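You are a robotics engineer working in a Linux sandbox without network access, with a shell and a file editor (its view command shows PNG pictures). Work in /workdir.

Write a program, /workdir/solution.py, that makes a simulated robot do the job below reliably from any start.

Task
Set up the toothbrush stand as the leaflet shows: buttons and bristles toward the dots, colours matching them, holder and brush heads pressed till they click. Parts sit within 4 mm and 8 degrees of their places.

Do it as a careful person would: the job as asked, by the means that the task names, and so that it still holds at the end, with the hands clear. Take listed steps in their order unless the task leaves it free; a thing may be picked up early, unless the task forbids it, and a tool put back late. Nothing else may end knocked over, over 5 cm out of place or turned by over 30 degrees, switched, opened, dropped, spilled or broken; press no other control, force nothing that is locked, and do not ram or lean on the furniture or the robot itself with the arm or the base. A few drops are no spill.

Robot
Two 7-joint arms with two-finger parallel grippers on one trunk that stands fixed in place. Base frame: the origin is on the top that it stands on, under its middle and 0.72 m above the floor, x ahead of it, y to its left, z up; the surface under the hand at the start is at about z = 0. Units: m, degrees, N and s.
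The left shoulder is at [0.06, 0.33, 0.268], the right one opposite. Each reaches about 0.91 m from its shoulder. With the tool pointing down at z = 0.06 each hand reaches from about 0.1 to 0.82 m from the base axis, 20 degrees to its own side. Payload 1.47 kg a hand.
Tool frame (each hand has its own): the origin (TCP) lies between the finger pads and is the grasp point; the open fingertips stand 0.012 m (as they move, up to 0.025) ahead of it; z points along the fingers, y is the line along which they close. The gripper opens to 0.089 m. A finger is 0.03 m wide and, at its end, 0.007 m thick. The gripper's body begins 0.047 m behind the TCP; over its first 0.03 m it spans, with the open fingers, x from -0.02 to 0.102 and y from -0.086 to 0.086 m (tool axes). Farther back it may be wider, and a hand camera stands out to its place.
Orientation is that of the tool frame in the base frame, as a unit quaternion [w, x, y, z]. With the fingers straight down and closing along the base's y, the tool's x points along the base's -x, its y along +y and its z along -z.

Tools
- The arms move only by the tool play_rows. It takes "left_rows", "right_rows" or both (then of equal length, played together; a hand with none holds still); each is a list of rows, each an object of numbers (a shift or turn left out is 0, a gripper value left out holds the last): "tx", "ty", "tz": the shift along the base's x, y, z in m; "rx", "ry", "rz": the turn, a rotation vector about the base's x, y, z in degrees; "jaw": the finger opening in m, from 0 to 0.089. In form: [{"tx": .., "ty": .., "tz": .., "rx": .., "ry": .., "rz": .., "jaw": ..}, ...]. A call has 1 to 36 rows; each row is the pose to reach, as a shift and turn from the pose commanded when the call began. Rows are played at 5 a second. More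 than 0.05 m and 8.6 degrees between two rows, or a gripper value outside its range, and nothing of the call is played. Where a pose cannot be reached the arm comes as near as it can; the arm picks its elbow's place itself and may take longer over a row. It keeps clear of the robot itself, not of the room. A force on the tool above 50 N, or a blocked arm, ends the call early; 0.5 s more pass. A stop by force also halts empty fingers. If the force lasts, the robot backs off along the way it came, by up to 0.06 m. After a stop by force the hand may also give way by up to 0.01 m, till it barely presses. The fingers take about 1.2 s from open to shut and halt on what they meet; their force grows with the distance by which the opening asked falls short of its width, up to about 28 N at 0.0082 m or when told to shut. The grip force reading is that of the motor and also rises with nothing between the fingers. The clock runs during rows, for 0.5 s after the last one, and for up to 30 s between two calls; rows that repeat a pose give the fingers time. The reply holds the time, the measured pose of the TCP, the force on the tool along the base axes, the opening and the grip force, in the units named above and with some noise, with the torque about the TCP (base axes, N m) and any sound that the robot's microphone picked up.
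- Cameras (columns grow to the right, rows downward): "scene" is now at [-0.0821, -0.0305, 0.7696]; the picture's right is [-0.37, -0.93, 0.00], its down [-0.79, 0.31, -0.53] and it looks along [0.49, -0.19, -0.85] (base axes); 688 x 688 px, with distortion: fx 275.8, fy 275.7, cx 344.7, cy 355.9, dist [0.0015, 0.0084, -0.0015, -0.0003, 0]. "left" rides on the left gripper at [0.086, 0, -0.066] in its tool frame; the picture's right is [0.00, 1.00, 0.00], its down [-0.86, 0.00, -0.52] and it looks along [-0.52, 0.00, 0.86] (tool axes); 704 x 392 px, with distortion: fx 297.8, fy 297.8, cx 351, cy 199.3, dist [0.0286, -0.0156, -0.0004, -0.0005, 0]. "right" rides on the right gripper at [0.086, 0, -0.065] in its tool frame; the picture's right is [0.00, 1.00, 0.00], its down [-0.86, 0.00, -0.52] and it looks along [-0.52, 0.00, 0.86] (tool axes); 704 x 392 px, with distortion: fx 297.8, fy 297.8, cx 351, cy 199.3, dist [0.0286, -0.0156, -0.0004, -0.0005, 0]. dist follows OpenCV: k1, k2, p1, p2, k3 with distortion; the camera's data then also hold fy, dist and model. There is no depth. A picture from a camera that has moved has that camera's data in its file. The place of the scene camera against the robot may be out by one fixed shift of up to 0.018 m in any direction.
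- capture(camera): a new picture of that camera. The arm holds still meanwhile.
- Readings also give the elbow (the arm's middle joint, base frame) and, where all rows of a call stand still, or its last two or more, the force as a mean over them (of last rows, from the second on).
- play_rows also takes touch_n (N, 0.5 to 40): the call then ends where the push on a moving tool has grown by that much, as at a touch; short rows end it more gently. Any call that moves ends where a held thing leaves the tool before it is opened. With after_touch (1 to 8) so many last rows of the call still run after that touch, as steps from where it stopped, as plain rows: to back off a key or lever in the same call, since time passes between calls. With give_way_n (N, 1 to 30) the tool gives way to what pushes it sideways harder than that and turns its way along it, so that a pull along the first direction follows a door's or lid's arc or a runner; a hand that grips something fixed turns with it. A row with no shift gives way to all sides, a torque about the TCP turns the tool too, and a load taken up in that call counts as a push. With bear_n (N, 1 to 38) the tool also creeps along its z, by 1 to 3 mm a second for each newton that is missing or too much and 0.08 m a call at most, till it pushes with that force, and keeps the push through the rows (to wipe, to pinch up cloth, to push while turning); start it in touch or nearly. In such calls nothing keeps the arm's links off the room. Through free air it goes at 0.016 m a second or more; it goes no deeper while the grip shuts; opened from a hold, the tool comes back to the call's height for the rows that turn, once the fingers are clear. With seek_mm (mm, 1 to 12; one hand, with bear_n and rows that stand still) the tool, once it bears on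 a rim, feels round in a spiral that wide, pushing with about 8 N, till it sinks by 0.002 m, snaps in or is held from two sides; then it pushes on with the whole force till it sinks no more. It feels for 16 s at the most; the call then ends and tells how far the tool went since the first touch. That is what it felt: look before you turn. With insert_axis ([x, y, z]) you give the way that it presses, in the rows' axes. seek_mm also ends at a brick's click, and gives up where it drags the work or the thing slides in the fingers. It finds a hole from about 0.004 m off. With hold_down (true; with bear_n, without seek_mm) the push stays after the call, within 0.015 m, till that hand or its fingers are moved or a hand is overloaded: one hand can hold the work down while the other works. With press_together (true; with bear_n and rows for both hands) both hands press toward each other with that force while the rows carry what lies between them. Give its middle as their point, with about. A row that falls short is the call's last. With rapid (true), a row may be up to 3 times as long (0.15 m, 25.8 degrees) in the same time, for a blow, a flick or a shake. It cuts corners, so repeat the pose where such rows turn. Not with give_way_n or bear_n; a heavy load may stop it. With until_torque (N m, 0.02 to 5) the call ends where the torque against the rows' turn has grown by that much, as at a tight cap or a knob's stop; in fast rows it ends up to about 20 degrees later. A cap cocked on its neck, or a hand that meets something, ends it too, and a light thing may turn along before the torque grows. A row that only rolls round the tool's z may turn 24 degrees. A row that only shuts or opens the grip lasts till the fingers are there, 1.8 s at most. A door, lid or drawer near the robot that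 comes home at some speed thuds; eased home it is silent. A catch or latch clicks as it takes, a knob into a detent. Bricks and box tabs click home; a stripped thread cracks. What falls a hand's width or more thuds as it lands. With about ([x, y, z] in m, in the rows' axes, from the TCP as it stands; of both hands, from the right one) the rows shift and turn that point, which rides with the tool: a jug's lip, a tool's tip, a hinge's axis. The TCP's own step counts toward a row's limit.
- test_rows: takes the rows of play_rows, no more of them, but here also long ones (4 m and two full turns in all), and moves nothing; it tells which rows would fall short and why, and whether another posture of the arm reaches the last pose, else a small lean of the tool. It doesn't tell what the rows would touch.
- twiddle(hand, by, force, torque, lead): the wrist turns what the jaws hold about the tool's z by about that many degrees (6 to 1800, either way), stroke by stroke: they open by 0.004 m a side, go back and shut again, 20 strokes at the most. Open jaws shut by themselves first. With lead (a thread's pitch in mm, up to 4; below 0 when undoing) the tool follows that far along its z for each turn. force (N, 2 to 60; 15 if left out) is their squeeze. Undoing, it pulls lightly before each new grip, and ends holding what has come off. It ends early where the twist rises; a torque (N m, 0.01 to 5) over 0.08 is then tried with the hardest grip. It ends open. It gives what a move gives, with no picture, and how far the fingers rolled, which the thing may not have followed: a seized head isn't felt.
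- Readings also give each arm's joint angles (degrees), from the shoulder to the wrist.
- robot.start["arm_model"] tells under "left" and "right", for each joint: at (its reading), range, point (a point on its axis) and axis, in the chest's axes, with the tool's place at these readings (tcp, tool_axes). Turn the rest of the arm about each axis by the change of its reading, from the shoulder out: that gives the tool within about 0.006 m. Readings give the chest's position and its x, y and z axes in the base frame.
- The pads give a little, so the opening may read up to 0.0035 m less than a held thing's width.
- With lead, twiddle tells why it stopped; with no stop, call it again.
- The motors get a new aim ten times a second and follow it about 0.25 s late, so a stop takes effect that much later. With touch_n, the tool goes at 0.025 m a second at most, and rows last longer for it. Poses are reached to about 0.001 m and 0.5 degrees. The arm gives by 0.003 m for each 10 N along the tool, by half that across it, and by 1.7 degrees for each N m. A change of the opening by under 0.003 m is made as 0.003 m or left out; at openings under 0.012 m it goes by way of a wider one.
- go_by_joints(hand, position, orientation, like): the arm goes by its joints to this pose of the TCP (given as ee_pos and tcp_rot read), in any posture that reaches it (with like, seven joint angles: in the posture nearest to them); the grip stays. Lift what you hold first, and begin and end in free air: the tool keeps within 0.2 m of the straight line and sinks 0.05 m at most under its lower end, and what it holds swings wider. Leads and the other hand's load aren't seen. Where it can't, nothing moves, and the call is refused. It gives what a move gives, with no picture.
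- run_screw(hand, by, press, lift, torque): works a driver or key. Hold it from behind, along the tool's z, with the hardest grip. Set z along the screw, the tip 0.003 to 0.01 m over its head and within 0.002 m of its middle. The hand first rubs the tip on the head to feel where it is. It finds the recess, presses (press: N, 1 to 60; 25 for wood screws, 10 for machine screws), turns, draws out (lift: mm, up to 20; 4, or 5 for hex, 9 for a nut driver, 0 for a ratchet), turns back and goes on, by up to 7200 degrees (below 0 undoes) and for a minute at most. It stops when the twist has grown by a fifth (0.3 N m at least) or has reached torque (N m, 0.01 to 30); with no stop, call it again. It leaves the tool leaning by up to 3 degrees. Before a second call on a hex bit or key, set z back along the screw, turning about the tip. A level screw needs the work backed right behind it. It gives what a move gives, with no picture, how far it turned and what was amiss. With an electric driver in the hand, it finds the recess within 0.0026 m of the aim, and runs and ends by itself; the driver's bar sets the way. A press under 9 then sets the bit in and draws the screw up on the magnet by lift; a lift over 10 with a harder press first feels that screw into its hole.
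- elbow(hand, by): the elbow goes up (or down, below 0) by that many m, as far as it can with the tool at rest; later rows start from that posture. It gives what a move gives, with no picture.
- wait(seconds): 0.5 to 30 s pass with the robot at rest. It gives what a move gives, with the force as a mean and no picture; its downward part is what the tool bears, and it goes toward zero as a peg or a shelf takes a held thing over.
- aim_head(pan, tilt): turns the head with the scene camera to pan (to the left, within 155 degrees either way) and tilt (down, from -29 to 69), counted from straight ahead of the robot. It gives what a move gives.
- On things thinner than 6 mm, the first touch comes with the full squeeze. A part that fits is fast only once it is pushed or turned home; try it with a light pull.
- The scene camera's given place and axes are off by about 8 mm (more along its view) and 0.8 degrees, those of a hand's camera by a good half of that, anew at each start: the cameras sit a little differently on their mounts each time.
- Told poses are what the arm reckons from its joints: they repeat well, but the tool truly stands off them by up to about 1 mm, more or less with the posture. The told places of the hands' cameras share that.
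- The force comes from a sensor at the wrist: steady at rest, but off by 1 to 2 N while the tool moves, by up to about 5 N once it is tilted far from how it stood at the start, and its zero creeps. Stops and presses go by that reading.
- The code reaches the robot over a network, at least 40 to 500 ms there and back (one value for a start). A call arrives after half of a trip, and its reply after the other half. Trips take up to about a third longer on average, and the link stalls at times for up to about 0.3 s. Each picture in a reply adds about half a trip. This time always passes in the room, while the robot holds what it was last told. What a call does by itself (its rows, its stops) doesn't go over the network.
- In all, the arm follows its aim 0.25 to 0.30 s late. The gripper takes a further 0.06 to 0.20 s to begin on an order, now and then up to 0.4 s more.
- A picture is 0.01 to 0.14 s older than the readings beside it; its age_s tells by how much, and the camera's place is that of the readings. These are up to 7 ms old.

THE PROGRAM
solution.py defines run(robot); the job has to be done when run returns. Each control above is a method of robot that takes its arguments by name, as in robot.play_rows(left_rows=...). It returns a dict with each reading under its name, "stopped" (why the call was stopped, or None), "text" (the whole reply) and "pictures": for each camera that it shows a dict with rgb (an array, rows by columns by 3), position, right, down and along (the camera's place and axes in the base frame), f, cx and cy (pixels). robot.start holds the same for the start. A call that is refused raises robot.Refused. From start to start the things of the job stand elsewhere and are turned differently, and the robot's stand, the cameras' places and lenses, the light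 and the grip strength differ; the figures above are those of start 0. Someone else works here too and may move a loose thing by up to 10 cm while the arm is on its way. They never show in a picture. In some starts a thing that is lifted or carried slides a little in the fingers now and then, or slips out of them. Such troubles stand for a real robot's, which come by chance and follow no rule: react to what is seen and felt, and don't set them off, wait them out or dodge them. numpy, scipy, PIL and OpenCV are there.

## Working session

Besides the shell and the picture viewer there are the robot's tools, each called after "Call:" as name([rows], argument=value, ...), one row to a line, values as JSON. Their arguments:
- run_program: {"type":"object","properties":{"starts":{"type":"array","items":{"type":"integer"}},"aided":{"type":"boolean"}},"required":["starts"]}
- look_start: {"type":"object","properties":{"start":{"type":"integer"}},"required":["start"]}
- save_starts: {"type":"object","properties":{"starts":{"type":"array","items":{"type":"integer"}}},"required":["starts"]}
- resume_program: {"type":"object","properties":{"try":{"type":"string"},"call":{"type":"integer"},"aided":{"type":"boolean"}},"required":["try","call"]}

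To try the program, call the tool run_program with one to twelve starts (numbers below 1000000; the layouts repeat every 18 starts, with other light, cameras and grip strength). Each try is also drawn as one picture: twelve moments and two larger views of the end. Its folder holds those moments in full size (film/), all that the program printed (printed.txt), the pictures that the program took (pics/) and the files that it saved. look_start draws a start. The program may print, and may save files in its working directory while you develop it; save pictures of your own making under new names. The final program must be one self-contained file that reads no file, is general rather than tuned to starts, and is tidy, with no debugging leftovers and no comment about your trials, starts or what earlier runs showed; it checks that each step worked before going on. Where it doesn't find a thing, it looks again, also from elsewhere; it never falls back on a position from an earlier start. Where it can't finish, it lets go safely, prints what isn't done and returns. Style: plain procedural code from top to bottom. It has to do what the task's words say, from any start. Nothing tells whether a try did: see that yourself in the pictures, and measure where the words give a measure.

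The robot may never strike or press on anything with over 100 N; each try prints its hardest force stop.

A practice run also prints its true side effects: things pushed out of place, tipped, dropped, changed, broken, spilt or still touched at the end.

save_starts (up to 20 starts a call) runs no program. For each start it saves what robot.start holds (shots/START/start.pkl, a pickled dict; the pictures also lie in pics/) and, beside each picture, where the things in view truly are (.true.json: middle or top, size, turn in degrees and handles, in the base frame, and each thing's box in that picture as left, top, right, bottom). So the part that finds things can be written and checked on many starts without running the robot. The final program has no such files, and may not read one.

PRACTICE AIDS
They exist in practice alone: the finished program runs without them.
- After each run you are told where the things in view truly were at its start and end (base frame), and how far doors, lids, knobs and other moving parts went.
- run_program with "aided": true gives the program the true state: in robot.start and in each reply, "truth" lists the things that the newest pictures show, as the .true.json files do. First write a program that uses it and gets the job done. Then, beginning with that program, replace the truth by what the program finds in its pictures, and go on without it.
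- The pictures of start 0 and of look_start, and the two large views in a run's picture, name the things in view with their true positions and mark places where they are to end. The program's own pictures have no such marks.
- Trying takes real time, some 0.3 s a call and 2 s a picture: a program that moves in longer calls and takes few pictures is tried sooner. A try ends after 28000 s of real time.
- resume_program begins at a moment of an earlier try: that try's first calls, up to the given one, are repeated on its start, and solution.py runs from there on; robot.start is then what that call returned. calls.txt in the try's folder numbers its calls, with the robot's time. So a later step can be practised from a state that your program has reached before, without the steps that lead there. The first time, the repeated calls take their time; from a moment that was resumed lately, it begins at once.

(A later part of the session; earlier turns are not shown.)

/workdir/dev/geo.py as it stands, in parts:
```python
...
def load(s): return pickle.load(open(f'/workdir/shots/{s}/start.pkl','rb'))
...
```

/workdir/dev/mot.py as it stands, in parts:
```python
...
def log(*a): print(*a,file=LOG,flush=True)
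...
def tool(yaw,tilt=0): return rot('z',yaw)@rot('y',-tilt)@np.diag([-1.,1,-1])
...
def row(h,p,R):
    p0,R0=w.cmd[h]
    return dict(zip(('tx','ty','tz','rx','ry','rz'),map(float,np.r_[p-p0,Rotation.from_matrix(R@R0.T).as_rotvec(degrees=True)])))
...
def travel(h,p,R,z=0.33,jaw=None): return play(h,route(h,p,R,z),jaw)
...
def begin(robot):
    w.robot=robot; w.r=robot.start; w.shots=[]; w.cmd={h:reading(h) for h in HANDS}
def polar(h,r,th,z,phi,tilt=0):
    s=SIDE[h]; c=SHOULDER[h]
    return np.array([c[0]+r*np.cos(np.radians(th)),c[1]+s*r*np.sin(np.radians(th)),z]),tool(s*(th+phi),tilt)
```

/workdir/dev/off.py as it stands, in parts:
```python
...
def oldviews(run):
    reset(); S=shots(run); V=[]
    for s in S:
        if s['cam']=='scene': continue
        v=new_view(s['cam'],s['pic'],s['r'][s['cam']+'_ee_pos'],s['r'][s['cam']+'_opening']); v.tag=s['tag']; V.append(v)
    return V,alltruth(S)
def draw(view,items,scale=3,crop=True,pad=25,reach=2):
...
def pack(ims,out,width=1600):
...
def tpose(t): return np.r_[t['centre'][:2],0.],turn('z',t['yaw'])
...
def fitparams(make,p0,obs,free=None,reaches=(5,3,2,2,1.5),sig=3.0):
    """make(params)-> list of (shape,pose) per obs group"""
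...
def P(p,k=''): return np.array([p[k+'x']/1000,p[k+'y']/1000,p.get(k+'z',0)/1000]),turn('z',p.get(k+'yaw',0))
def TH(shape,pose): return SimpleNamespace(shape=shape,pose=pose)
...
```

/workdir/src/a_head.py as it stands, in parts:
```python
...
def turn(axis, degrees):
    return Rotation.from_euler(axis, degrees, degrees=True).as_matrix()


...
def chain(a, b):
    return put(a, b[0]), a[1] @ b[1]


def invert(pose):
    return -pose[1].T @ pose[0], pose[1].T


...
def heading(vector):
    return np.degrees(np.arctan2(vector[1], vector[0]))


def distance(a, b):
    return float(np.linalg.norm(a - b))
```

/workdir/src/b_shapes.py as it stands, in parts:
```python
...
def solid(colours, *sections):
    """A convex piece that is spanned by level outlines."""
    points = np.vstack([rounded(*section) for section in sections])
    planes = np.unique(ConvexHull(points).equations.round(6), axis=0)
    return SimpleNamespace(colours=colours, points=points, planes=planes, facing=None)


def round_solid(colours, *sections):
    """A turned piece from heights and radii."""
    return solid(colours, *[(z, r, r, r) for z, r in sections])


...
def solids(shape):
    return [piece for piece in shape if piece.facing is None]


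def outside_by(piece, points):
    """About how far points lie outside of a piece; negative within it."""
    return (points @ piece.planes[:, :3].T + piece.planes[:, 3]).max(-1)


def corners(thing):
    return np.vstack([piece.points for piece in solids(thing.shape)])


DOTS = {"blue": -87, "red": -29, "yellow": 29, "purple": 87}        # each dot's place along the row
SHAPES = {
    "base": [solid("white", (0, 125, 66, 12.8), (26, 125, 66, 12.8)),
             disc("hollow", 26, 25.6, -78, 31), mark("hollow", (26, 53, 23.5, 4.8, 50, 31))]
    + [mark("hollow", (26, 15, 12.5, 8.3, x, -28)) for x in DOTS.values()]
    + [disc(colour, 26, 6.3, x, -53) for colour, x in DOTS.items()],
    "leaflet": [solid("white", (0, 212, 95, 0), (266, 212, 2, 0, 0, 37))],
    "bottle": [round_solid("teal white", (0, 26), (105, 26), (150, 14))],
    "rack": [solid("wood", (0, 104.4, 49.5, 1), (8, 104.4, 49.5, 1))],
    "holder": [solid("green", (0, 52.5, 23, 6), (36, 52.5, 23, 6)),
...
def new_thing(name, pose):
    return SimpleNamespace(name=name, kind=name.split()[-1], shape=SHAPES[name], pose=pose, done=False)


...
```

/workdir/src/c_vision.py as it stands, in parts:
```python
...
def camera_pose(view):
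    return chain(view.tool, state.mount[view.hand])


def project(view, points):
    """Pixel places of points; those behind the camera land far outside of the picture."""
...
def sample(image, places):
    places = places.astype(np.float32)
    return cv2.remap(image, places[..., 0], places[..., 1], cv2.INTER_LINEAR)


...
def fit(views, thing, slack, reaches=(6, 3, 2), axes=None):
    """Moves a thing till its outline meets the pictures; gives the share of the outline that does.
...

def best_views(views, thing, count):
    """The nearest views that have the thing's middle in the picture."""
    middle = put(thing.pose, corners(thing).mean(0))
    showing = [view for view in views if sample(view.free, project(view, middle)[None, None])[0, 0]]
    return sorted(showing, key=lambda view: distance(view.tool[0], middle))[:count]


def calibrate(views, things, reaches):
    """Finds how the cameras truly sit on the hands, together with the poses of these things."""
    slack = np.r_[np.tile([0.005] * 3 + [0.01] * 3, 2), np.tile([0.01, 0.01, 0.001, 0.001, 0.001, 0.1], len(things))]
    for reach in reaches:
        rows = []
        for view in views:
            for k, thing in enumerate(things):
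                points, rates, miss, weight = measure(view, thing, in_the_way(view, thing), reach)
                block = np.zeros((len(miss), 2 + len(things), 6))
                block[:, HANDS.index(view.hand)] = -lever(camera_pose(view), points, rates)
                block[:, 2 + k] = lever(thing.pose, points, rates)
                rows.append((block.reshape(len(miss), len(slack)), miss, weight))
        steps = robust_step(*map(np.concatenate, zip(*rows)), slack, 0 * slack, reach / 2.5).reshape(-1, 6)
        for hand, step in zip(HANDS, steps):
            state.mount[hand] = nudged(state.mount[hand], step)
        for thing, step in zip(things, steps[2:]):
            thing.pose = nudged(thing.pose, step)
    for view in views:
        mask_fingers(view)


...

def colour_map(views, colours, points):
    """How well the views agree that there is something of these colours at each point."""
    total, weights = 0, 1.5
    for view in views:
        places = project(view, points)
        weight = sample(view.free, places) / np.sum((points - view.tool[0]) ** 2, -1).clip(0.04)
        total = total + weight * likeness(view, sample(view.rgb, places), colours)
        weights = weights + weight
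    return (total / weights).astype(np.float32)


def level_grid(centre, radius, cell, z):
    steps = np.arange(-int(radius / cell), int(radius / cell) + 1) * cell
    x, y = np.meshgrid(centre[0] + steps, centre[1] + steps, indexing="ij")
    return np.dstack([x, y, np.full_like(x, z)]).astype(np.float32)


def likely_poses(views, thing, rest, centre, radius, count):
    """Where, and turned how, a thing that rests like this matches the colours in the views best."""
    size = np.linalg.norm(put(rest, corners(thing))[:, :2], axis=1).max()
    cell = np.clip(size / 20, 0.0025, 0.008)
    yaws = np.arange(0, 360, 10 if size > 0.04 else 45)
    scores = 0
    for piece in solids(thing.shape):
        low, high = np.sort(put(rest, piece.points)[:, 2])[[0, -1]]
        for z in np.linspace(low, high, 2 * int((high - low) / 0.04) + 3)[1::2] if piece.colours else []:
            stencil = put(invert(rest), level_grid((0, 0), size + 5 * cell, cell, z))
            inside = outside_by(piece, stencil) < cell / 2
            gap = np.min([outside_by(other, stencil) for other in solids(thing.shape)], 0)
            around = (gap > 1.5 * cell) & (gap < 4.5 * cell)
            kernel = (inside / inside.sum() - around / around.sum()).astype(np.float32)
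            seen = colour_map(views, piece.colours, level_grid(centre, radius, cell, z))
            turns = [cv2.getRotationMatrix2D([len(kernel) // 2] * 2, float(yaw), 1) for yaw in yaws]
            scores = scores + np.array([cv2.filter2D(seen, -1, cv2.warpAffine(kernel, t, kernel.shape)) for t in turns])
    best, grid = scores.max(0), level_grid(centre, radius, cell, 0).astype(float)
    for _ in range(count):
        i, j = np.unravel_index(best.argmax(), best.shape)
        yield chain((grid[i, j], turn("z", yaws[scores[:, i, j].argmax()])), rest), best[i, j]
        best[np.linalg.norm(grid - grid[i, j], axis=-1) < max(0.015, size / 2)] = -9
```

View /workdir/tmp/a.png

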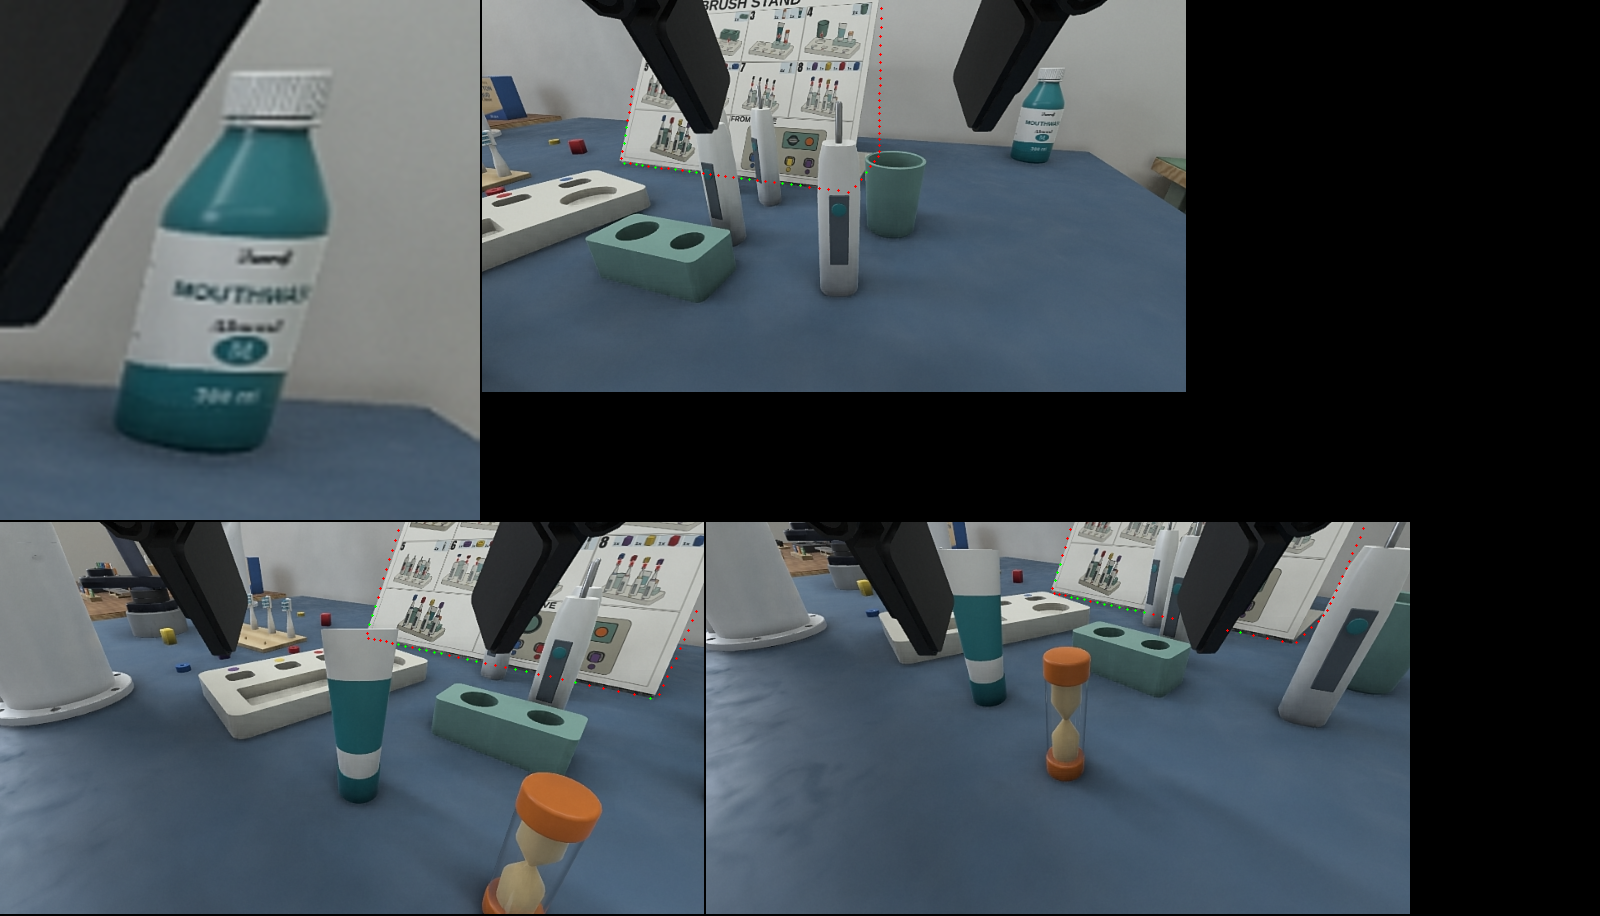

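```bash
cd /workdir; cat > tmp/t.py <<'E'
exec(open('/workdir/dev/off.py').read())
for s in range(18):
    st=pickle.load(open(f'shots/{s}/start.pkl','rb')); p=st['pictures']['scene']; a=p['rgb'].astype(float)+8
    m=((np.log(a[...,0]/a[...,1])<-.5)&(abs(np.log(a[...,2]/a[...,1]))<.2)&(a[...,1]>50)).astype(np.uint8)
    n,l,stt,c=cv2.connectedComponentsWithStats(cv2.dilate(m,np.ones((7,7),np.uint8))); o=[]
    for k in range(1,n):
        if m[l==k].sum()>25:
            d=np.array(p['right'])*(c[k,0]-p['cx'])/p['f']+np.array(p['down'])*(c[k,1]-p['cy'])/p['f']+p['along']; q=np.array(p['position'])+d*(0.07-p['position'][2])/d[2]; o.append((q[:2].round(2).tolist(),int(m[l==k].sum())))
    print(s,o)
V,T=oldviews('008_start26')
V=[v for v in V if v.tag in('survey','base','far')]
b=new_thing('base',tpose(T[0])); state.things=[b]; calibrate(V,[b],(14,10,6,3,2,2))
def leaf(p): return [solid('white',(0,p['a'],1,0,0,1),(p['h'],p['a'],1,0,0,p['t'])),solid('white wood',(0,p['a'],p['d']/2,0,0,p['d']/2),(1.5,p['a'],p['d']/2,0,0,p['d']/2))]
p=fitparams(lambda p:[(leaf(p),P(p))],dict(x=572.5,y=-218.5,yaw=-45,a=212,h=266,t=132,d=190),[V],reaches=(20,14,10,6,3,2),sig=15)
pack([draw(V[i],[TH(leaf(p),P(p))],1,crop=False)[::2,::2] for i in (0,1,2,4,5,6,14,15)],'tmp/a.png',1420)
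E
python tmp/t.py
```

```text
0 [([1.17, -0.4], 67), ([1.01, -0.35], 66), ([0.7, -0.38], 46)]
1 [([0.25, -0.02], 120), ([0.25, -0.48], 368), ([0.21, -0.42], 225)]
2 [([0.24, -0.04], 107), ([0.27, -0.47], 597), ([0.22, -0.4], 212)]
3 [([0.02, -0.12], 56), ([-0.33, -0.16], 126), ([-0.38, -0.18], 814)]
4 [([0.23, 0.12], 28), ([0.28, -0.46], 520), ([0.23, -0.39], 193)]
5 [([1.12, -0.41], 90), ([0.97, -0.36], 73), ([0.68, -0.38], 78)]
6 [([0.17, 0.25], 84), ([0.27, -0.47], 555), ([0.23, -0.41], 192)]
7 [([0.08, 0.22], 61), ([0.25, -0.46], 527), ([0.21, -0.39], 214)]
8 [([1.11, -0.38], 162), ([0.96, -0.35], 44)]
9 [([0.19, -0.01], 104), ([0.28, -0.43], 696), ([0.23, -0.37], 252)]
10 [([0.22, 0.07], 30), ([0.27, -0.47], 481), ([0.23, -0.41], 104)]
11 [([0.14, -0.03], 151), ([0.27, -0.44], 383), ([0.23, -0.4], 316)]
12 [([1.13, -0.43], 110), ([0.97, -0.38], 100), ([0.43, -0.31], 119)]
13 [([1.05, -0.35], 108), ([0.91, -0.3], 71), ([0.57, -0.45], 32)]
14 [([1.14, -0.4], 99), ([0.98, -0.35], 69), ([0.64, -0.5], 56)]
15 [([1.14, -0.38], 93), ([0.99, -0.34], 76)]
16 [([0.2, -0.08], 81), ([0.26, -0.45], 505), ([0.22, -0.39], 152)]
17 [([0.22, -0.06], 137), ([0.28, -0.46], 705), ([0.23, -0.4], 294)]
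{'x': 571.93, 'y': -218.83, 'yaw': -45.26, 'a': 210.03, 'h': 267.71, 't': 146.91, 'd': 192.45} support 0.6 med 0.5
```

```bash
cd /workdir; python - <<'E'
s=open('/workdir/src/b_shapes.py').read()
s=s.replace('''    "leaflet": [solid("white", (0, 212, 95, 0), (266, 212, 2, 0, 0, 37))],
    "bottle": [round_solid("teal white", (0, 26), (105, 26), (150, 14))],
''','''    "leaflet": [solid("white", (0, 210, 1, 0, 0, -95), (267, 210, 1, 0, 0, 51)),
                solid("", (0, 205, 93, 0, 0, 3), (255, 205, 1, 0, 0, 51))],
    "bottle": [round_solid("teal", (0, 29), (30, 29)), round_solid("white", (30, 29), (82, 29)),
               round_solid("teal", (82, 29), (92, 29), (127, 15)), round_solid("white", (127, 17), (150, 17))],
''')
open('/workdir/src/b_shapes.py','w').write(s)
s=open('/workdir/src/c_vision.py').read()
s=s.rstrip('\n')+'''


def overlaps(thing):
    middles = put(thing.pose, np.array([piece.points.mean(0) for piece in solids(thing.shape)]))
    return any(outside_by(piece, put(invert(other.pose), middles)).min() < 0.001
               for other in state.things if other is not thing for piece in solids(other.shape))


def search(views, name, rest, centre, radius, count):
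    """Things of this name that the views show resting like this near a place, the surest first."""
    found = []
    for pose, match in likely_poses(views, new_thing(name, rest), rest, centre, radius, count):
        trials = []
        for yaw in TRIAL_TURNS.get(name.split()[-1], [0]):
            thing = new_thing(name, (pose[0], turn("z", yaw) @ pose[1]))
            near = best_views(views, thing, 5)
            if near and not overlaps(thing):
                fit(near[:3], thing, (10, 10, 0, 0, 0, 30), (14, 8, 5) if name == "leaflet" else (8, 5, 3), LEVEL)
                thing.support = fit(near, thing, (5, 5, 0, 0, 0, 20), (3, 2), LEVEL)
                trials.append(thing)
        if trials:
            found.append(max(trials, key=lambda thing: thing.support))
            found[-1].match = match
    return sorted(found, key=lambda thing: -thing.support * thing.match)

'''
s=s.replace("        yield chain((grid[i, j], turn(\"z\", yaws[scores[:, i, j].argmax()])), rest), best[i, j]","        yield chain((grid[i, j], turn(\"z\", yaws[scores[:, i, j].argmax()])), rest), best[i, j] / layers")
s=s.replace("    scores = 0\n","    scores = layers = 0\n").replace("            turns = [cv2.getRot","            layers += 1\n            turns = [cv2.getRot")
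s=s.replace("def colour_map","TRIAL_TURNS = {\"base\": [0, 180], \"holder\": [0, 180], \"handle\": range(0, 360, 60), \"head\": range(0, 360, 90),\n               \"tube\": [0, 60, 120], \"cover\": [0, 60, 120]}\n\n\ndef colour_map")
open('/workdir/src/c_vision.py','w').write(s)
E
cat > tmp/det.py <<'E'
exec(open('/workdir/dev/off.py').read())
import time
def detect(run,verbose=True):
    V,T=oldviews(run); side=np.sign(T[0]['centre'][1])
    V=[v for v in V if v.tag in('survey','base','far')]
    c=np.array([.3,.2*side]); up=(np.zeros(3),LEVEL)
    b=new_thing('base',tpose(T[0])); state.things=[b]; calibrate(V,[b],(14,10,6,3,2,2)); t0=time.time()
    for name in ['leaflet','rack','bottle','holder','tumbler','tube','timer','handle','head']+[c_+k for k in(' cover',' ring') for c_ in DOTS]:
        n=4 if name in('handle','head') else 1
        rest=(mm(0,0,8*(name=='head')),LEVEL)
        F=search(V,name,rest,c,.75,n+4); out=[]; k=0
        for t in F:
            ok=k<n and not overlaps(t) and t.support>.3
            if ok: state.things.append(t); k+=1
            d=min([(distance(np.array(x['centre'][:2]),t.pose[0][:2]),x['name'],x['yaw']) for x in T])
            if ok or (not overlaps(t) and t.match*t.support>.12): out.append(('*' if ok else '')+f"{t.match:.2f}/{t.support:.2f}"+(f"[{d[1].split()[-1][:4]} {d[0]*1000:.1f} {(heading(t.pose[1][:,0])-d[2]+180)%360-180:.0f}]" if d[0]<.02 else f"{t.pose[0][:2].round(2)}"))
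        if verbose: print(name,*out,end=' | ')
    print('\n',run,round(time.time()-t0))
    return V,T
if __name__=='__main__':
    for r in sys.argv[1:]:
        V,T=detect('008_start'+r); pickle.dump((state.mount,[(t.name,t.pose) for t in state.things]),open(f'/workdir/tmp/det{r}.pkl','wb'))
E
python tmp/det.py 20 26 > tmp/o1.txt 2>&1 & python tmp/det.py 21 23 > tmp/o2.txt 2>&1; wait; cat tmp/o1.txt tmp/o2.txt
```

```text
leaflet | rack *0.78/0.79[0.57 0.4 ] | bottle | holder *0.54/0.84[0.1  0.12] | tumbler *0.48/0.87[tumb 0.2 68] | tube *0.34/0.44[tube 0.9 -180] | timer *0.54/0.74[time 0.6 142] | handle *0.58/0.81[hand 0.5 0] *0.54/0.78[hand 0.7 -0] *0.53/0.69[hand 0.5 -0] *0.47/0.74[hand 1.1 4] | head *0.48/0.65[0.65 0.44] *0.42/0.64[0.61 0.4 ] *0.41/0.65[0.57 0.36] *0.45/0.37[ 0.01 -0.04] 0.42/0.32[0.01 0.04] | blue cover *0.66/0.87[cove 0.4 -0] 0.73/0.34[ring 2.2 -49] | red cover *0.78/0.86[cove 0.7 -1] 0.41/0.93[ 0.77 -0.26] 0.38/0.70[ 0.9 -0.1] 0.69/0.37[ring 3.8 46] 0.39/0.54[ 0.88 -0.09] | yellow cover *0.71/0.86[cove 0.7 -1] 0.40/0.62[ 0.8  -0.23] 0.41/0.55[ 0.79 -0.2 ] | purple cover *0.73/0.81[cove 0.9 -1] 0.71/0.34[ring 2.9 -64] | blue ring *0.90/0.90[ring 0.2 -148] 0.21/0.75[ 0.88 -0.13] | red ring *0.87/0.94[ring 0.2 -93] 0.39/0.49[ 0.78 -0.25] 0.39/0.49[ 0.9 -0.1] | yellow ring *0.58/0.71[ring 1.0 144] 0.42/0.88[ 0.93 -0.07] 0.39/0.58[ 0.82 -0.23] 0.40/0.48[ 0.81 -0.23] | purple ring *0.89/0.87[ring 0.5 148] | 
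 008_start20 41
leaflet | rack *0.79/0.88[ 0.2  -0.06] 0.43/0.52[-0.18  0.35] 0.34/0.45[-0.21  0.31] | bottle | holder *0.63/0.91[ 0.5  -0.44] | tumbler *0.42/0.85[tumb 0.1 77] | tube *0.41/0.74[tube 0.4 180] | timer *0.61/0.83[time 0.6 -170] | handle *0.52/0.87[hand 0.4 1] *0.51/0.79[hand 1.0 1] *0.45/0.82[hand 0.4 -0] *0.35/0.77[hand 0.5 -0] | head *0.62/0.66[ 0.2  -0.02] *0.59/0.67[ 0.24 -0.05] *0.57/0.66[head 1.1 0] *0.53/0.68[ 0.28 -0.09] 0.42/0.39[-0.15  0.17] 0.43/0.34[0.01 0.04] 0.41/0.35[ 0.02 -0.04] | blue cover *0.52/0.95[cove 0.2 178] 0.65/0.37[ring 3.6 167] 0.50/0.46[0.76 0.02] | red cover *0.81/0.85[cove 1.1 -4] 0.69/0.35[ring 1.7 -71] 0.52/0.46[0.76 0.07] | yellow cover *0.74/0.74[cove 0.5 2] 0.54/0.26[ring 8.3 133] | purple cover *0.78/0.85[cove 0.8 0] 0.64/0.37[ring 2.6 77] | blue ring *0.85/0.95[ring 0.2 92] 0.49/0.96[0.78 0.04] | red ring *0.89/0.93[ring 0.6 -94] 0.50/0.88[0.76 0.07] | yellow ring *0.76/0.85[ring 0.4 -36] | purple ring *0.84/0.97[ring 0.3 -36] | 
 008_start26 47
leaflet | rack *0.79/0.88[ 0.5  -0.57] | bottle | holder *0.50/0.92[ 0.42 -0.06] | tumbler *0.43/0.96[tumb 1.4 -112] | tube *0.45/0.74[tube 0.4 -180] | timer *0.68/0.87[time 1.0 -99] | handle *0.52/0.95[hand 0.5 0] *0.51/0.95[hand 0.1 0] *0.51/0.93[hand 0.5 -0] *0.47/0.91[hand 0.9 -0] | head *0.43/0.59[head 1.6 -4] *0.39/0.56[ 0.46 -0.57] *0.40/0.35[ 0.02 -0.04] *0.40/0.33[0.01 0.04] | blue cover *0.58/0.81[cove 2.1 178] 0.76/0.42[ring 3.6 43] | red cover *0.80/0.94[cove 0.2 0] 0.73/0.34[ring 4.2 132] 0.43/0.57[-0.08 -0.67] 0.28/0.60[-0.08 -0.67] | yellow cover *0.72/0.68[cove 1.4 0] 0.35/0.62[-0.16 -0.54] 0.34/0.57[-0.05 -0.7 ] 0.55/0.33[ring 4.1 56] 0.28/0.50[-0.16 -0.54] | purple cover *0.77/0.84[cove 2.2 0] 0.74/0.41[ring 5.0 -161] 0.43/0.52[-0.14 -0.58] | blue ring *0.90/0.86[ring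 0.6 -74] | red ring *0.91/0.89[ring 1.4 22] 0.41/0.45[-0.09 -0.68] 0.33/0.43[-0.09 -0.68] | yellow ring *0.70/0.80[ring 0.3 74] 0.34/0.62[-0.06 -0.71] 0.32/0.42[-0.16 -0.54] | purple ring *0.87/0.78[ring 2.2 144] 0.39/0.53[-0.16 -0.59] 0.34/0.38[ 0.13 -0.66] | 
 008_start21 41
leaflet | rack *0.76/0.80[ 0.21 -0.08] | bottle | holder *0.42/0.95[ 0.3  -0.55] | tumbler *0.27/0.69[tumb 1.6 157] | tube *0.42/0.76[tube 0.8 -1] | timer *0.55/0.83[time 1.0 -167] | handle *0.56/0.91[hand 1.2 1] *0.54/0.93[hand 1.1 1] *0.55/0.89[hand 1.2 2] *0.53/0.89[hand 0.9 -0] | head *0.61/0.71[ 0.21 -0.03] *0.57/0.71[0.17 0.01] *0.58/0.66[ 0.25 -0.08] *0.53/0.67[ 0.29 -0.12] 0.48/0.46[0.02 0.04] 0.38/0.37[ 0.01 -0.04] 0.38/0.36[0.01 0.04] | blue cover *0.69/0.83[cove 0.2 1] 0.56/0.37[ring 1.6 5] | red cover *0.77/0.93[cove 0.3 -1] 0.72/0.41[ring 2.8 147] | yellow cover *0.82/0.85[cove 0.7 -180] 0.53/0.42[ring 3.1 -142] | purple cover *0.83/0.87[cove 0.8 180] 0.71/0.37[ring 2.5 29] | blue ring *0.66/0.90[ring 0.7 26] | red ring *0.88/0.99[ring 0.5 -72] | yellow ring *0.70/0.94[ring 0.7 -160] | purple ring *0.91/0.94[ring 0.6 -59] | 
 008_start23 46
```

```bash
cd /workdir; cat > tmp/t.py <<'E'
exec(open('/workdir/dev/off.py').read())
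ims=[]
for r in (20,21,23,26):
    V,T=oldviews(f'008_start{r}'); side=np.sign(T[0]['centre'][1])
    V=[v for v in V if v.tag in('survey','base','far')]
    b=new_thing('base',tpose(T[0])); state.things=[b]; calibrate(V,[b],(14,10,6,3,2,2))
    g=level_grid((.3,.2*side),.95,.005,0.001)
    tb=colour_map(V,'table',g); wh=colour_map(V,'white',g); 
    ims.append((np.dstack([tb,wh,wh])*255).clip(0,255).astype(np.uint8)[::-1,::-1])
    ims.append((np.dstack([colour_map(V,'teal',level_grid((.3,.2*side),.95,.005,z)) for z in(.015,.1,.06)])*255).clip(0,255).astype(np.uint8)[::-1,::-1])
pack(ims,'tmp/a.png',1540)
E
python tmp/t.py
```

```text
(no output)
```

View /workdir/tmp/a.png

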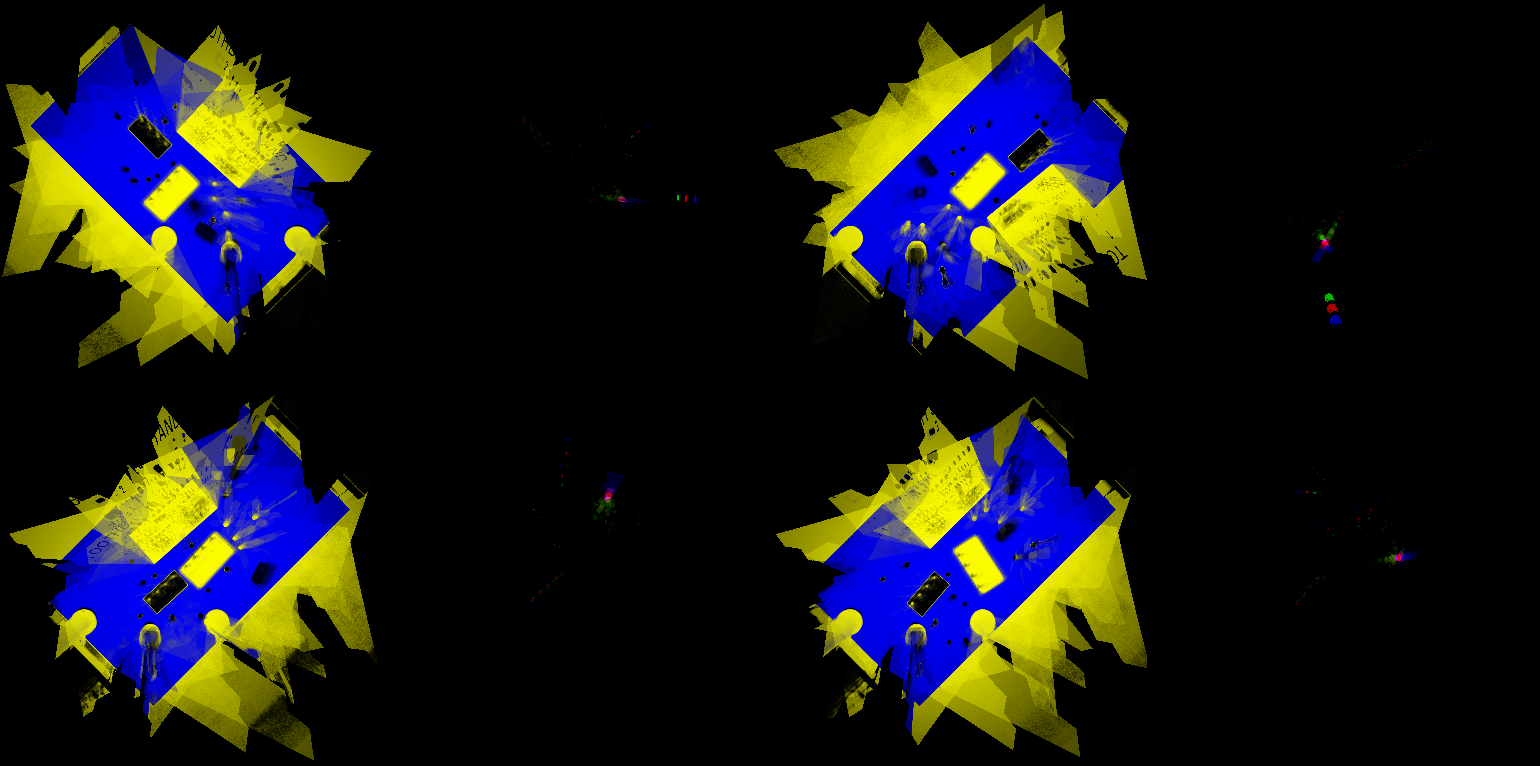

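```bash
cd /workdir; cat > tmp/t.py <<'E'
import json,glob,numpy as np
B={s:(0.25,-0.44) for s in (1,2,4,6,7,9,10,11,16,17)}; B.update({s:(1.08,-.38) for s in (0,5,8,12,13,14,15)}); B[3]=(-.36,-.17)
for s in range(18):
    T={}
    for f in glob.glob(f'/workdir/shots/{s}/pics/*.true.json'):
        t=json.load(open(f)); t=t['things'] if isinstance(t,dict) else t
        for x in t: T[(x['name'],tuple(x['centre']))]=x
    T=list(T.values()); b=[x for x in T if 'base' in x['name']][0]; side=np.sign(b['centre'][1]); sh=np.array([.06,.33*side])
    d=sorted((round(float(np.hypot(*(np.array(x['centre'][:2])-B[s]))),2),x['name'].split()[-1]) for x in T)
    pol=lambda c:(round(float(np.hypot(*(np.array(c[:2])-sh))),2),int(side*np.degrees(np.arctan2(c[1]-sh[1],c[0]-sh[0]))))
    P=[(pol(x['centre']),x['name'].split()[-1][:4]) for x in T]
    print(s,d[0],'base',pol(b['centre']),int(b['yaw']),'near',sorted(P)[:2],'far',sorted(P)[-1:],'th',min(P,key=lambda p:p[0][1]),max(P,key=lambda p:p[0][1]))
E
python tmp/t.py
```

```text
0 (0.38, 'tube') base (0.22, -18) 45 near [((0.18, -85), 'ring'), ((0.21, -57), 'ring')] far [((0.64, 5), 'tube')] th ((0.18, -85), 'ring') ((0.35, 34), 'time')
1 (0.36, 'timer') base (0.34, -24) 44 near [((0.25, 4), 'tumb'), ((0.31, -63), 'hand')] far [((0.66, 0), 'cove')] th ((0.32, -80), 'hand') ((0.4, 37), 'cove')
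2 (0.4, 'tube') base (0.23, -9) 136 near [((0.22, -42), 'tumb'), ((0.23, -9), 'base')] far [((0.66, -4), 'ring')] th ((0.32, -83), 'hand') ((0.39, 28), 'cove')
3 (0.27, 'timer') base (0.29, -4) 136 near [((0.16, -49), 'hand'), ((0.2, -97), 'tube')] far [((0.66, 23), 'ring')] th ((0.25, -127), 'time') ((0.57, 33), 'head')
4 (0.44, 'handle') base (0.23, 3) -45 near [((0.12, -52), 'time'), ((0.23, 3), 'base')] far [((0.67, -3), 'cove')] th ((0.35, -84), 'hand') ((0.38, 37), 'ring')
5 (0.29, 'tumbler') base (0.31, -8) 137 near [((0.09, -68), 'cove'), ((0.16, -14), 'ring')] far [((0.74, 7), 'tumb')] th ((0.38, -85), 'ring') ((0.55, 20), 'hand')
6 (0.4, 'handle') base (0.33, -13) -127 near [((0.14, -25), 'tube'), ((0.22, 7), 'time')] far [((0.72, 4), 'ring')] th ((0.39, -78), 'hand') ((0.59, 40), 'cove')
7 (0.36, 'tumbler') base (0.32, -11) -135 near [((0.11, -70), 'tube'), ((0.15, -8), 'ring')] far [((0.73, 12), 'ring')] th ((0.11, -70), 'tube') ((0.4, 33), 'cove')
8 (0.38, 'tumbler') base (0.29, -4) -147 near [((0.12, -137), 'cove'), ((0.13, -45), 'ring')] far [((0.67, 11), 'tumb')] th ((0.12, -137), 'cove') ((0.46, 33), 'time')
9 (0.41, 'handle') base (0.34, -13) -135 near [((0.15, -23), 'time'), ((0.21, -61), 'tumb')] far [((0.67, 15), 'cove')] th ((0.3, -87), 'hand') ((0.28, 39), 'ring')
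10 (0.4, 'handle') base (0.33, -9) -134 near [((0.17, -23), 'cove'), ((0.23, 21), 'tumb')] far [((0.66, -1), 'ring')] th ((0.3, -82), 'hand') ((0.51, 25), 'cove')
11 (0.42, 'tube') base (0.28, 13) -47 near [((0.13, -31), 'time'), ((0.24, -18), 'tumb')] far [((0.69, 2), 'ring')] th ((0.37, -76), 'tube') ((0.54, 37), 'ring')
12 (0.44, 'handle') base (0.21, 11) -46 near [((0.09, -45), 'cove'), ((0.21, 11), 'base')] far [((0.6, 17), 'hand')] th ((0.25, -54), 'cove') ((0.6, 17), 'hand')
13 (0.48, 'timer') base (0.28, -29) -45 near [((0.15, -61), 'cove'), ((0.17, -25), 'ring')] far [((0.56, -84), 'ring')] th ((0.44, -93), 'cove') ((0.48, 18), 'hand')
14 (0.4, 'timer') base (0.32, -12) -40 near [((0.21, -3), 'cove'), ((0.22, -59), 'ring')] far [((0.64, 17), 'tube')] th ((0.24, -100), 'cove') ((0.44, 23), 'hand')
15 (0.44, 'handle') base (0.33, -10) -43 near [((0.12, -49), 'ring'), ((0.16, -24), 'cove')] far [((0.62, 15), 'hand')] th ((0.18, -111), 'ring') ((0.39, 39), 'tube')
16 (0.35, 'tube') base (0.26, 6) -131 near [((0.12, -34), 'time'), ((0.23, -40), 'hand')] far [((0.68, 3), 'ring')] th ((0.28, -72), 'hand') ((0.39, 27), 'ring')
17 (0.36, 'timer') base (0.32, -10) -131 near [((0.22, -85), 'hand'), ((0.23, 8), 'ring')] far [((0.6, 25), 'ring')] th ((0.22, -85), 'hand') ((0.42, 36), 'cove')
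```

```bash
cd /workdir; python - <<'E'
s=open('/workdir/src/b_shapes.py').read()
s=s.replace('''                solid("", (0, 205, 93, 0, 0, 3), (255, 205, 1, 0, 0, 51))],''','''                solid("white", (0, 210, 96, 0), (2, 210, 96, 0)),
                solid("", (3, 205, 90, 0), (255, 205, 1, 0, 0, 51))],
    "post": [round_solid("", (0, 52), (75, 52)), solid("", (60, 95, 32, 9, -50), (115, 95, 32, 9, -50)),
             solid("", (115, 40, 25, 9, -25), (700, 40, 25, 9, -60))],
    "pedestal": [round_solid("", (0, 64), (12, 64)), round_solid("", (12, 48), (330, 48)),
                 solid("", (10, 45, 30, 9, -60), (70, 45, 30, 9, -60))],''')
open('/workdir/src/b_shapes.py','w').write(s)
s=open('/workdir/src/c_vision.py').read()
i=s.index('def best_views'); j=s.index('def calibrate')
s=s[:i]+'''def share_in_view(view, thing):
    return sample(view.free, project(view, put(thing.pose, corners(thing)))[None]).mean()


def best_views(views, thing, count):
    """The views that show most of the thing from nearest by."""
    worth = [share_in_view(view, thing) ** 2 / distance(view.tool[0], thing.pose[0]) for view in views]
    return [views[k] for k in np.argsort(worth)[::-1][:count] if worth[k] > 0.1]


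'''+s[j:]
s=s.replace('"base": [0, 180], ','"base": [0, 180], "leaflet": [0, 180], ')
open('/workdir/src/c_vision.py','w').write(s)
E
cat >> dev/off.py <<'E'
def hulls(v,things,scale=1):
    im=cv2.resize(v.rgb[:,:,::-1],None,fx=scale,fy=scale)
    for t in things:
        for pc in solids(t.shape):
            P3=put(t.pose,pc.points); loc=put(invert(camera_pose(v)),P3)
            if (loc[:,2]>.02).all(): cv2.polylines(im,[cv2.convexHull((project(v,P3)*scale).astype(np.int32))],True,(0,255,0),1)
            else:
                for q in project(v,P3[loc[:,2]>.02])*scale: cv2.circle(im,(int(q[0]),int(q[1])),1,(0,0,255),-1)
    return np.ascontiguousarray(im[::-1,::-1])
E
cat > tmp/t.py <<'E'
exec(open('/workdir/dev/off.py').read())
ims=[]
SHAPES['post']=SHAPES['post'][:2]+[solid("", (115, 40, 25, 9, -25), (280, 40, 25, 9, -35))]
SHAPES['pedestal'][1]=round_solid("", (12, 48), (200, 48))
F=[new_thing('post',(np.zeros(3),LEVEL))]+[new_thing('pedestal',(np.array([.06,s*.33,0]),LEVEL)) for s in(1,-1)]
for run,idx in (('009_start26',(10,16,17,3)),('008_start26',(4,5,17,18)),('008_start20',(4,18))):
    V,T=oldviews(run); b=new_thing('base',tpose(T[0])); state.things=[b]; calibrate([v for v in V if v.tag in('survey','base','far')],[b],(14,10,6,3,2,2))
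    ims+=[hulls(V[i],F,.75) for i in idx]
pack(ims,'tmp/a.png',1600)
E
python tmp/t.py
```

```text
(no output)
```

View /workdir/tmp/a.png

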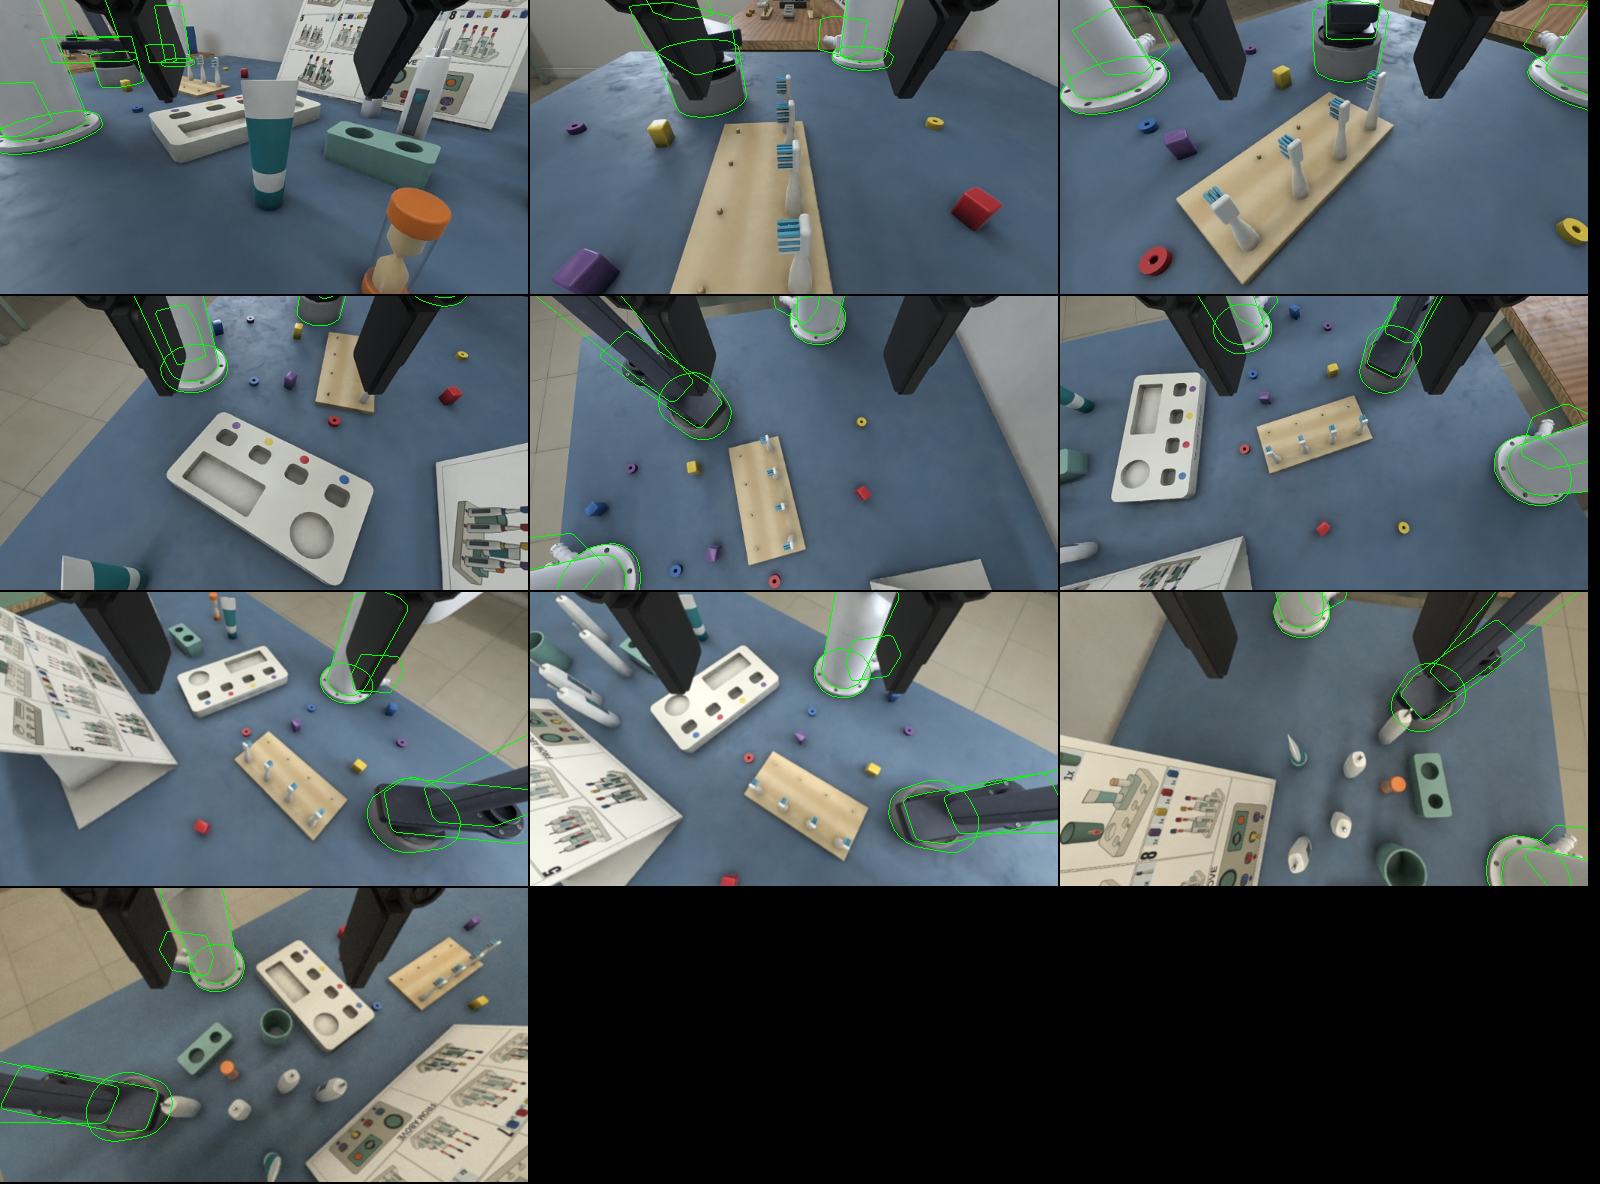

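```bash
cd /workdir; python - <<'E'
s=open('/workdir/src/b_shapes.py').read()
s=s.replace('''solid("", (60, 95, 32, 9, -50), (115, 95, 32, 9, -50)),
             solid("", (115, 40, 25, 9, -25), (700, 40, 25, 9, -60))],''','''solid("", (60, 95, 32, 9, -50), (105, 95, 32, 9, -50)),
             solid("", (105, 35, 25, 9, -45), (700, 40, 25, 9, -70))],''')
s=s.replace('solid("", (10, 45, 30, 9, -60), (70, 45, 30, 9, -60))','solid("", (10, 30, 30, 9, -70), (60, 30, 30, 9, -70))')
open('/workdir/src/b_shapes.py','w').write(s)
E
cp dev/mot.py solution.py; cat >> solution.py <<'E'
def run(robot):
    begin(robot)
    h='left'; o='right'
    travel(o,*polar(o,0.24,-10,0.42,40),z=0.42)
    travel(h,*polar(h,0.35,0,0.35,180),z=0.35)
    for z in (0.025,0.11,0.16,0.22,0.33):
        for phi in (180,135,90,45,270):
            for tilt in (-30,-15,0,15,30,50):
                for name,rs in (('in',np.arange(.35,.04,-.01)),('out',np.arange(.56,.9,.01))):
                    poses=[polar(h,rs[0],0,0.33,phi,tilt)]+[polar(h,r,0,z,phi,tilt) for r in rs]
                    t=robot.test_rows(left_rows=[row(h,*q) for q in poses])['text']
                    log('T',z,phi,tilt,name,repr(t))
E
```

```text
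(no output)
```

Call:
run_program(starts=[19], aided=true)

```text
start 19: the program ran to its end; ended at 113 s after 305 calls; force stops 0; side effects: none; picture: runs/010_start19/film.png
truly, at the start (base frame, m): toothbrush base middle [0.366, 0.19, 0.013], turned 44.0 degrees; toothbrush handle middle [0.27, 0.059, 0.07], turned -139.0 degrees; colour ring middle [0.643, 0.55, 0.004], turned 117.0 degrees; bristle cover middle [0.377, 0.577, 0.013], turned -36.0 degrees; toothbrush handle middle [0.201, 0.05, 0.07], turned -117.0 degrees; colour ring middle [0.494, 0.421, 0.004], turned -151.0 degrees; bristle cover middle [0.47, 0.46, 0.013], turned -129.0 degrees; toothbrush handle middle [0.169, -0.03, 0.07], turned -99.0 degrees; colour ring middle [0.662, 0.328, 0.004], turned 179.0 degrees; bristle cover middle [0.509, 0.644, 0.013], turned 129.0 degrees; toothbrush handle middle [0.11, 0.018, 0.07], turned -107.0 degrees; colour ring middle [0.616, 0.444, 0.012], turned 70.0 degrees; bristle cover middle [0.723, 0.322, 0.013], turned -82.0 degrees; tooth tumbler middle [0.313, 0.349, 0.038], turned -134.0 degrees; mint paste tube middle [0.249, -0.033, 0.056], turned 47.0 degrees; sand timer middle [0.288, -0.081, 0.038], turned 97.0 degrees
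truly, at the end (base frame, m): toothbrush base middle [0.366, 0.19, 0.013], turned 44.0 degrees; toothbrush handle middle [0.27, 0.059, 0.07], turned -139.0 degrees; colour ring middle [0.643, 0.55, 0.004], turned 117.0 degrees; bristle cover middle [0.377, 0.577, 0.013], turned -36.0 degrees; toothbrush handle middle [0.201, 0.05, 0.07], turned -117.0 degrees; colour ring middle [0.494, 0.421, 0.004], turned -151.0 degrees; bristle cover middle [0.47, 0.46, 0.013], turned -129.0 degrees; toothbrush handle middle [0.169, -0.03, 0.07], turned -99.0 degrees; colour ring middle [0.662, 0.328, 0.004], turned 179.0 degrees; bristle cover middle [0.509, 0.644, 0.013], turned 129.0 degrees; toothbrush handle middle [0.11, 0.018, 0.07], turned -107.0 degrees; colour ring middle [0.616, 0.444, 0.012], turned 70.0 degrees; bristle cover middle [0.723, 0.322, 0.013], turned -82.0 degrees; tooth tumbler middle [0.313, 0.349, 0.038], turned -134.0 degrees; mint paste tube middle [0.249, -0.033, 0.056], turned 47.0 degrees; sand timer middle [0.288, -0.081, 0.038], turned 97.0 degrees
```

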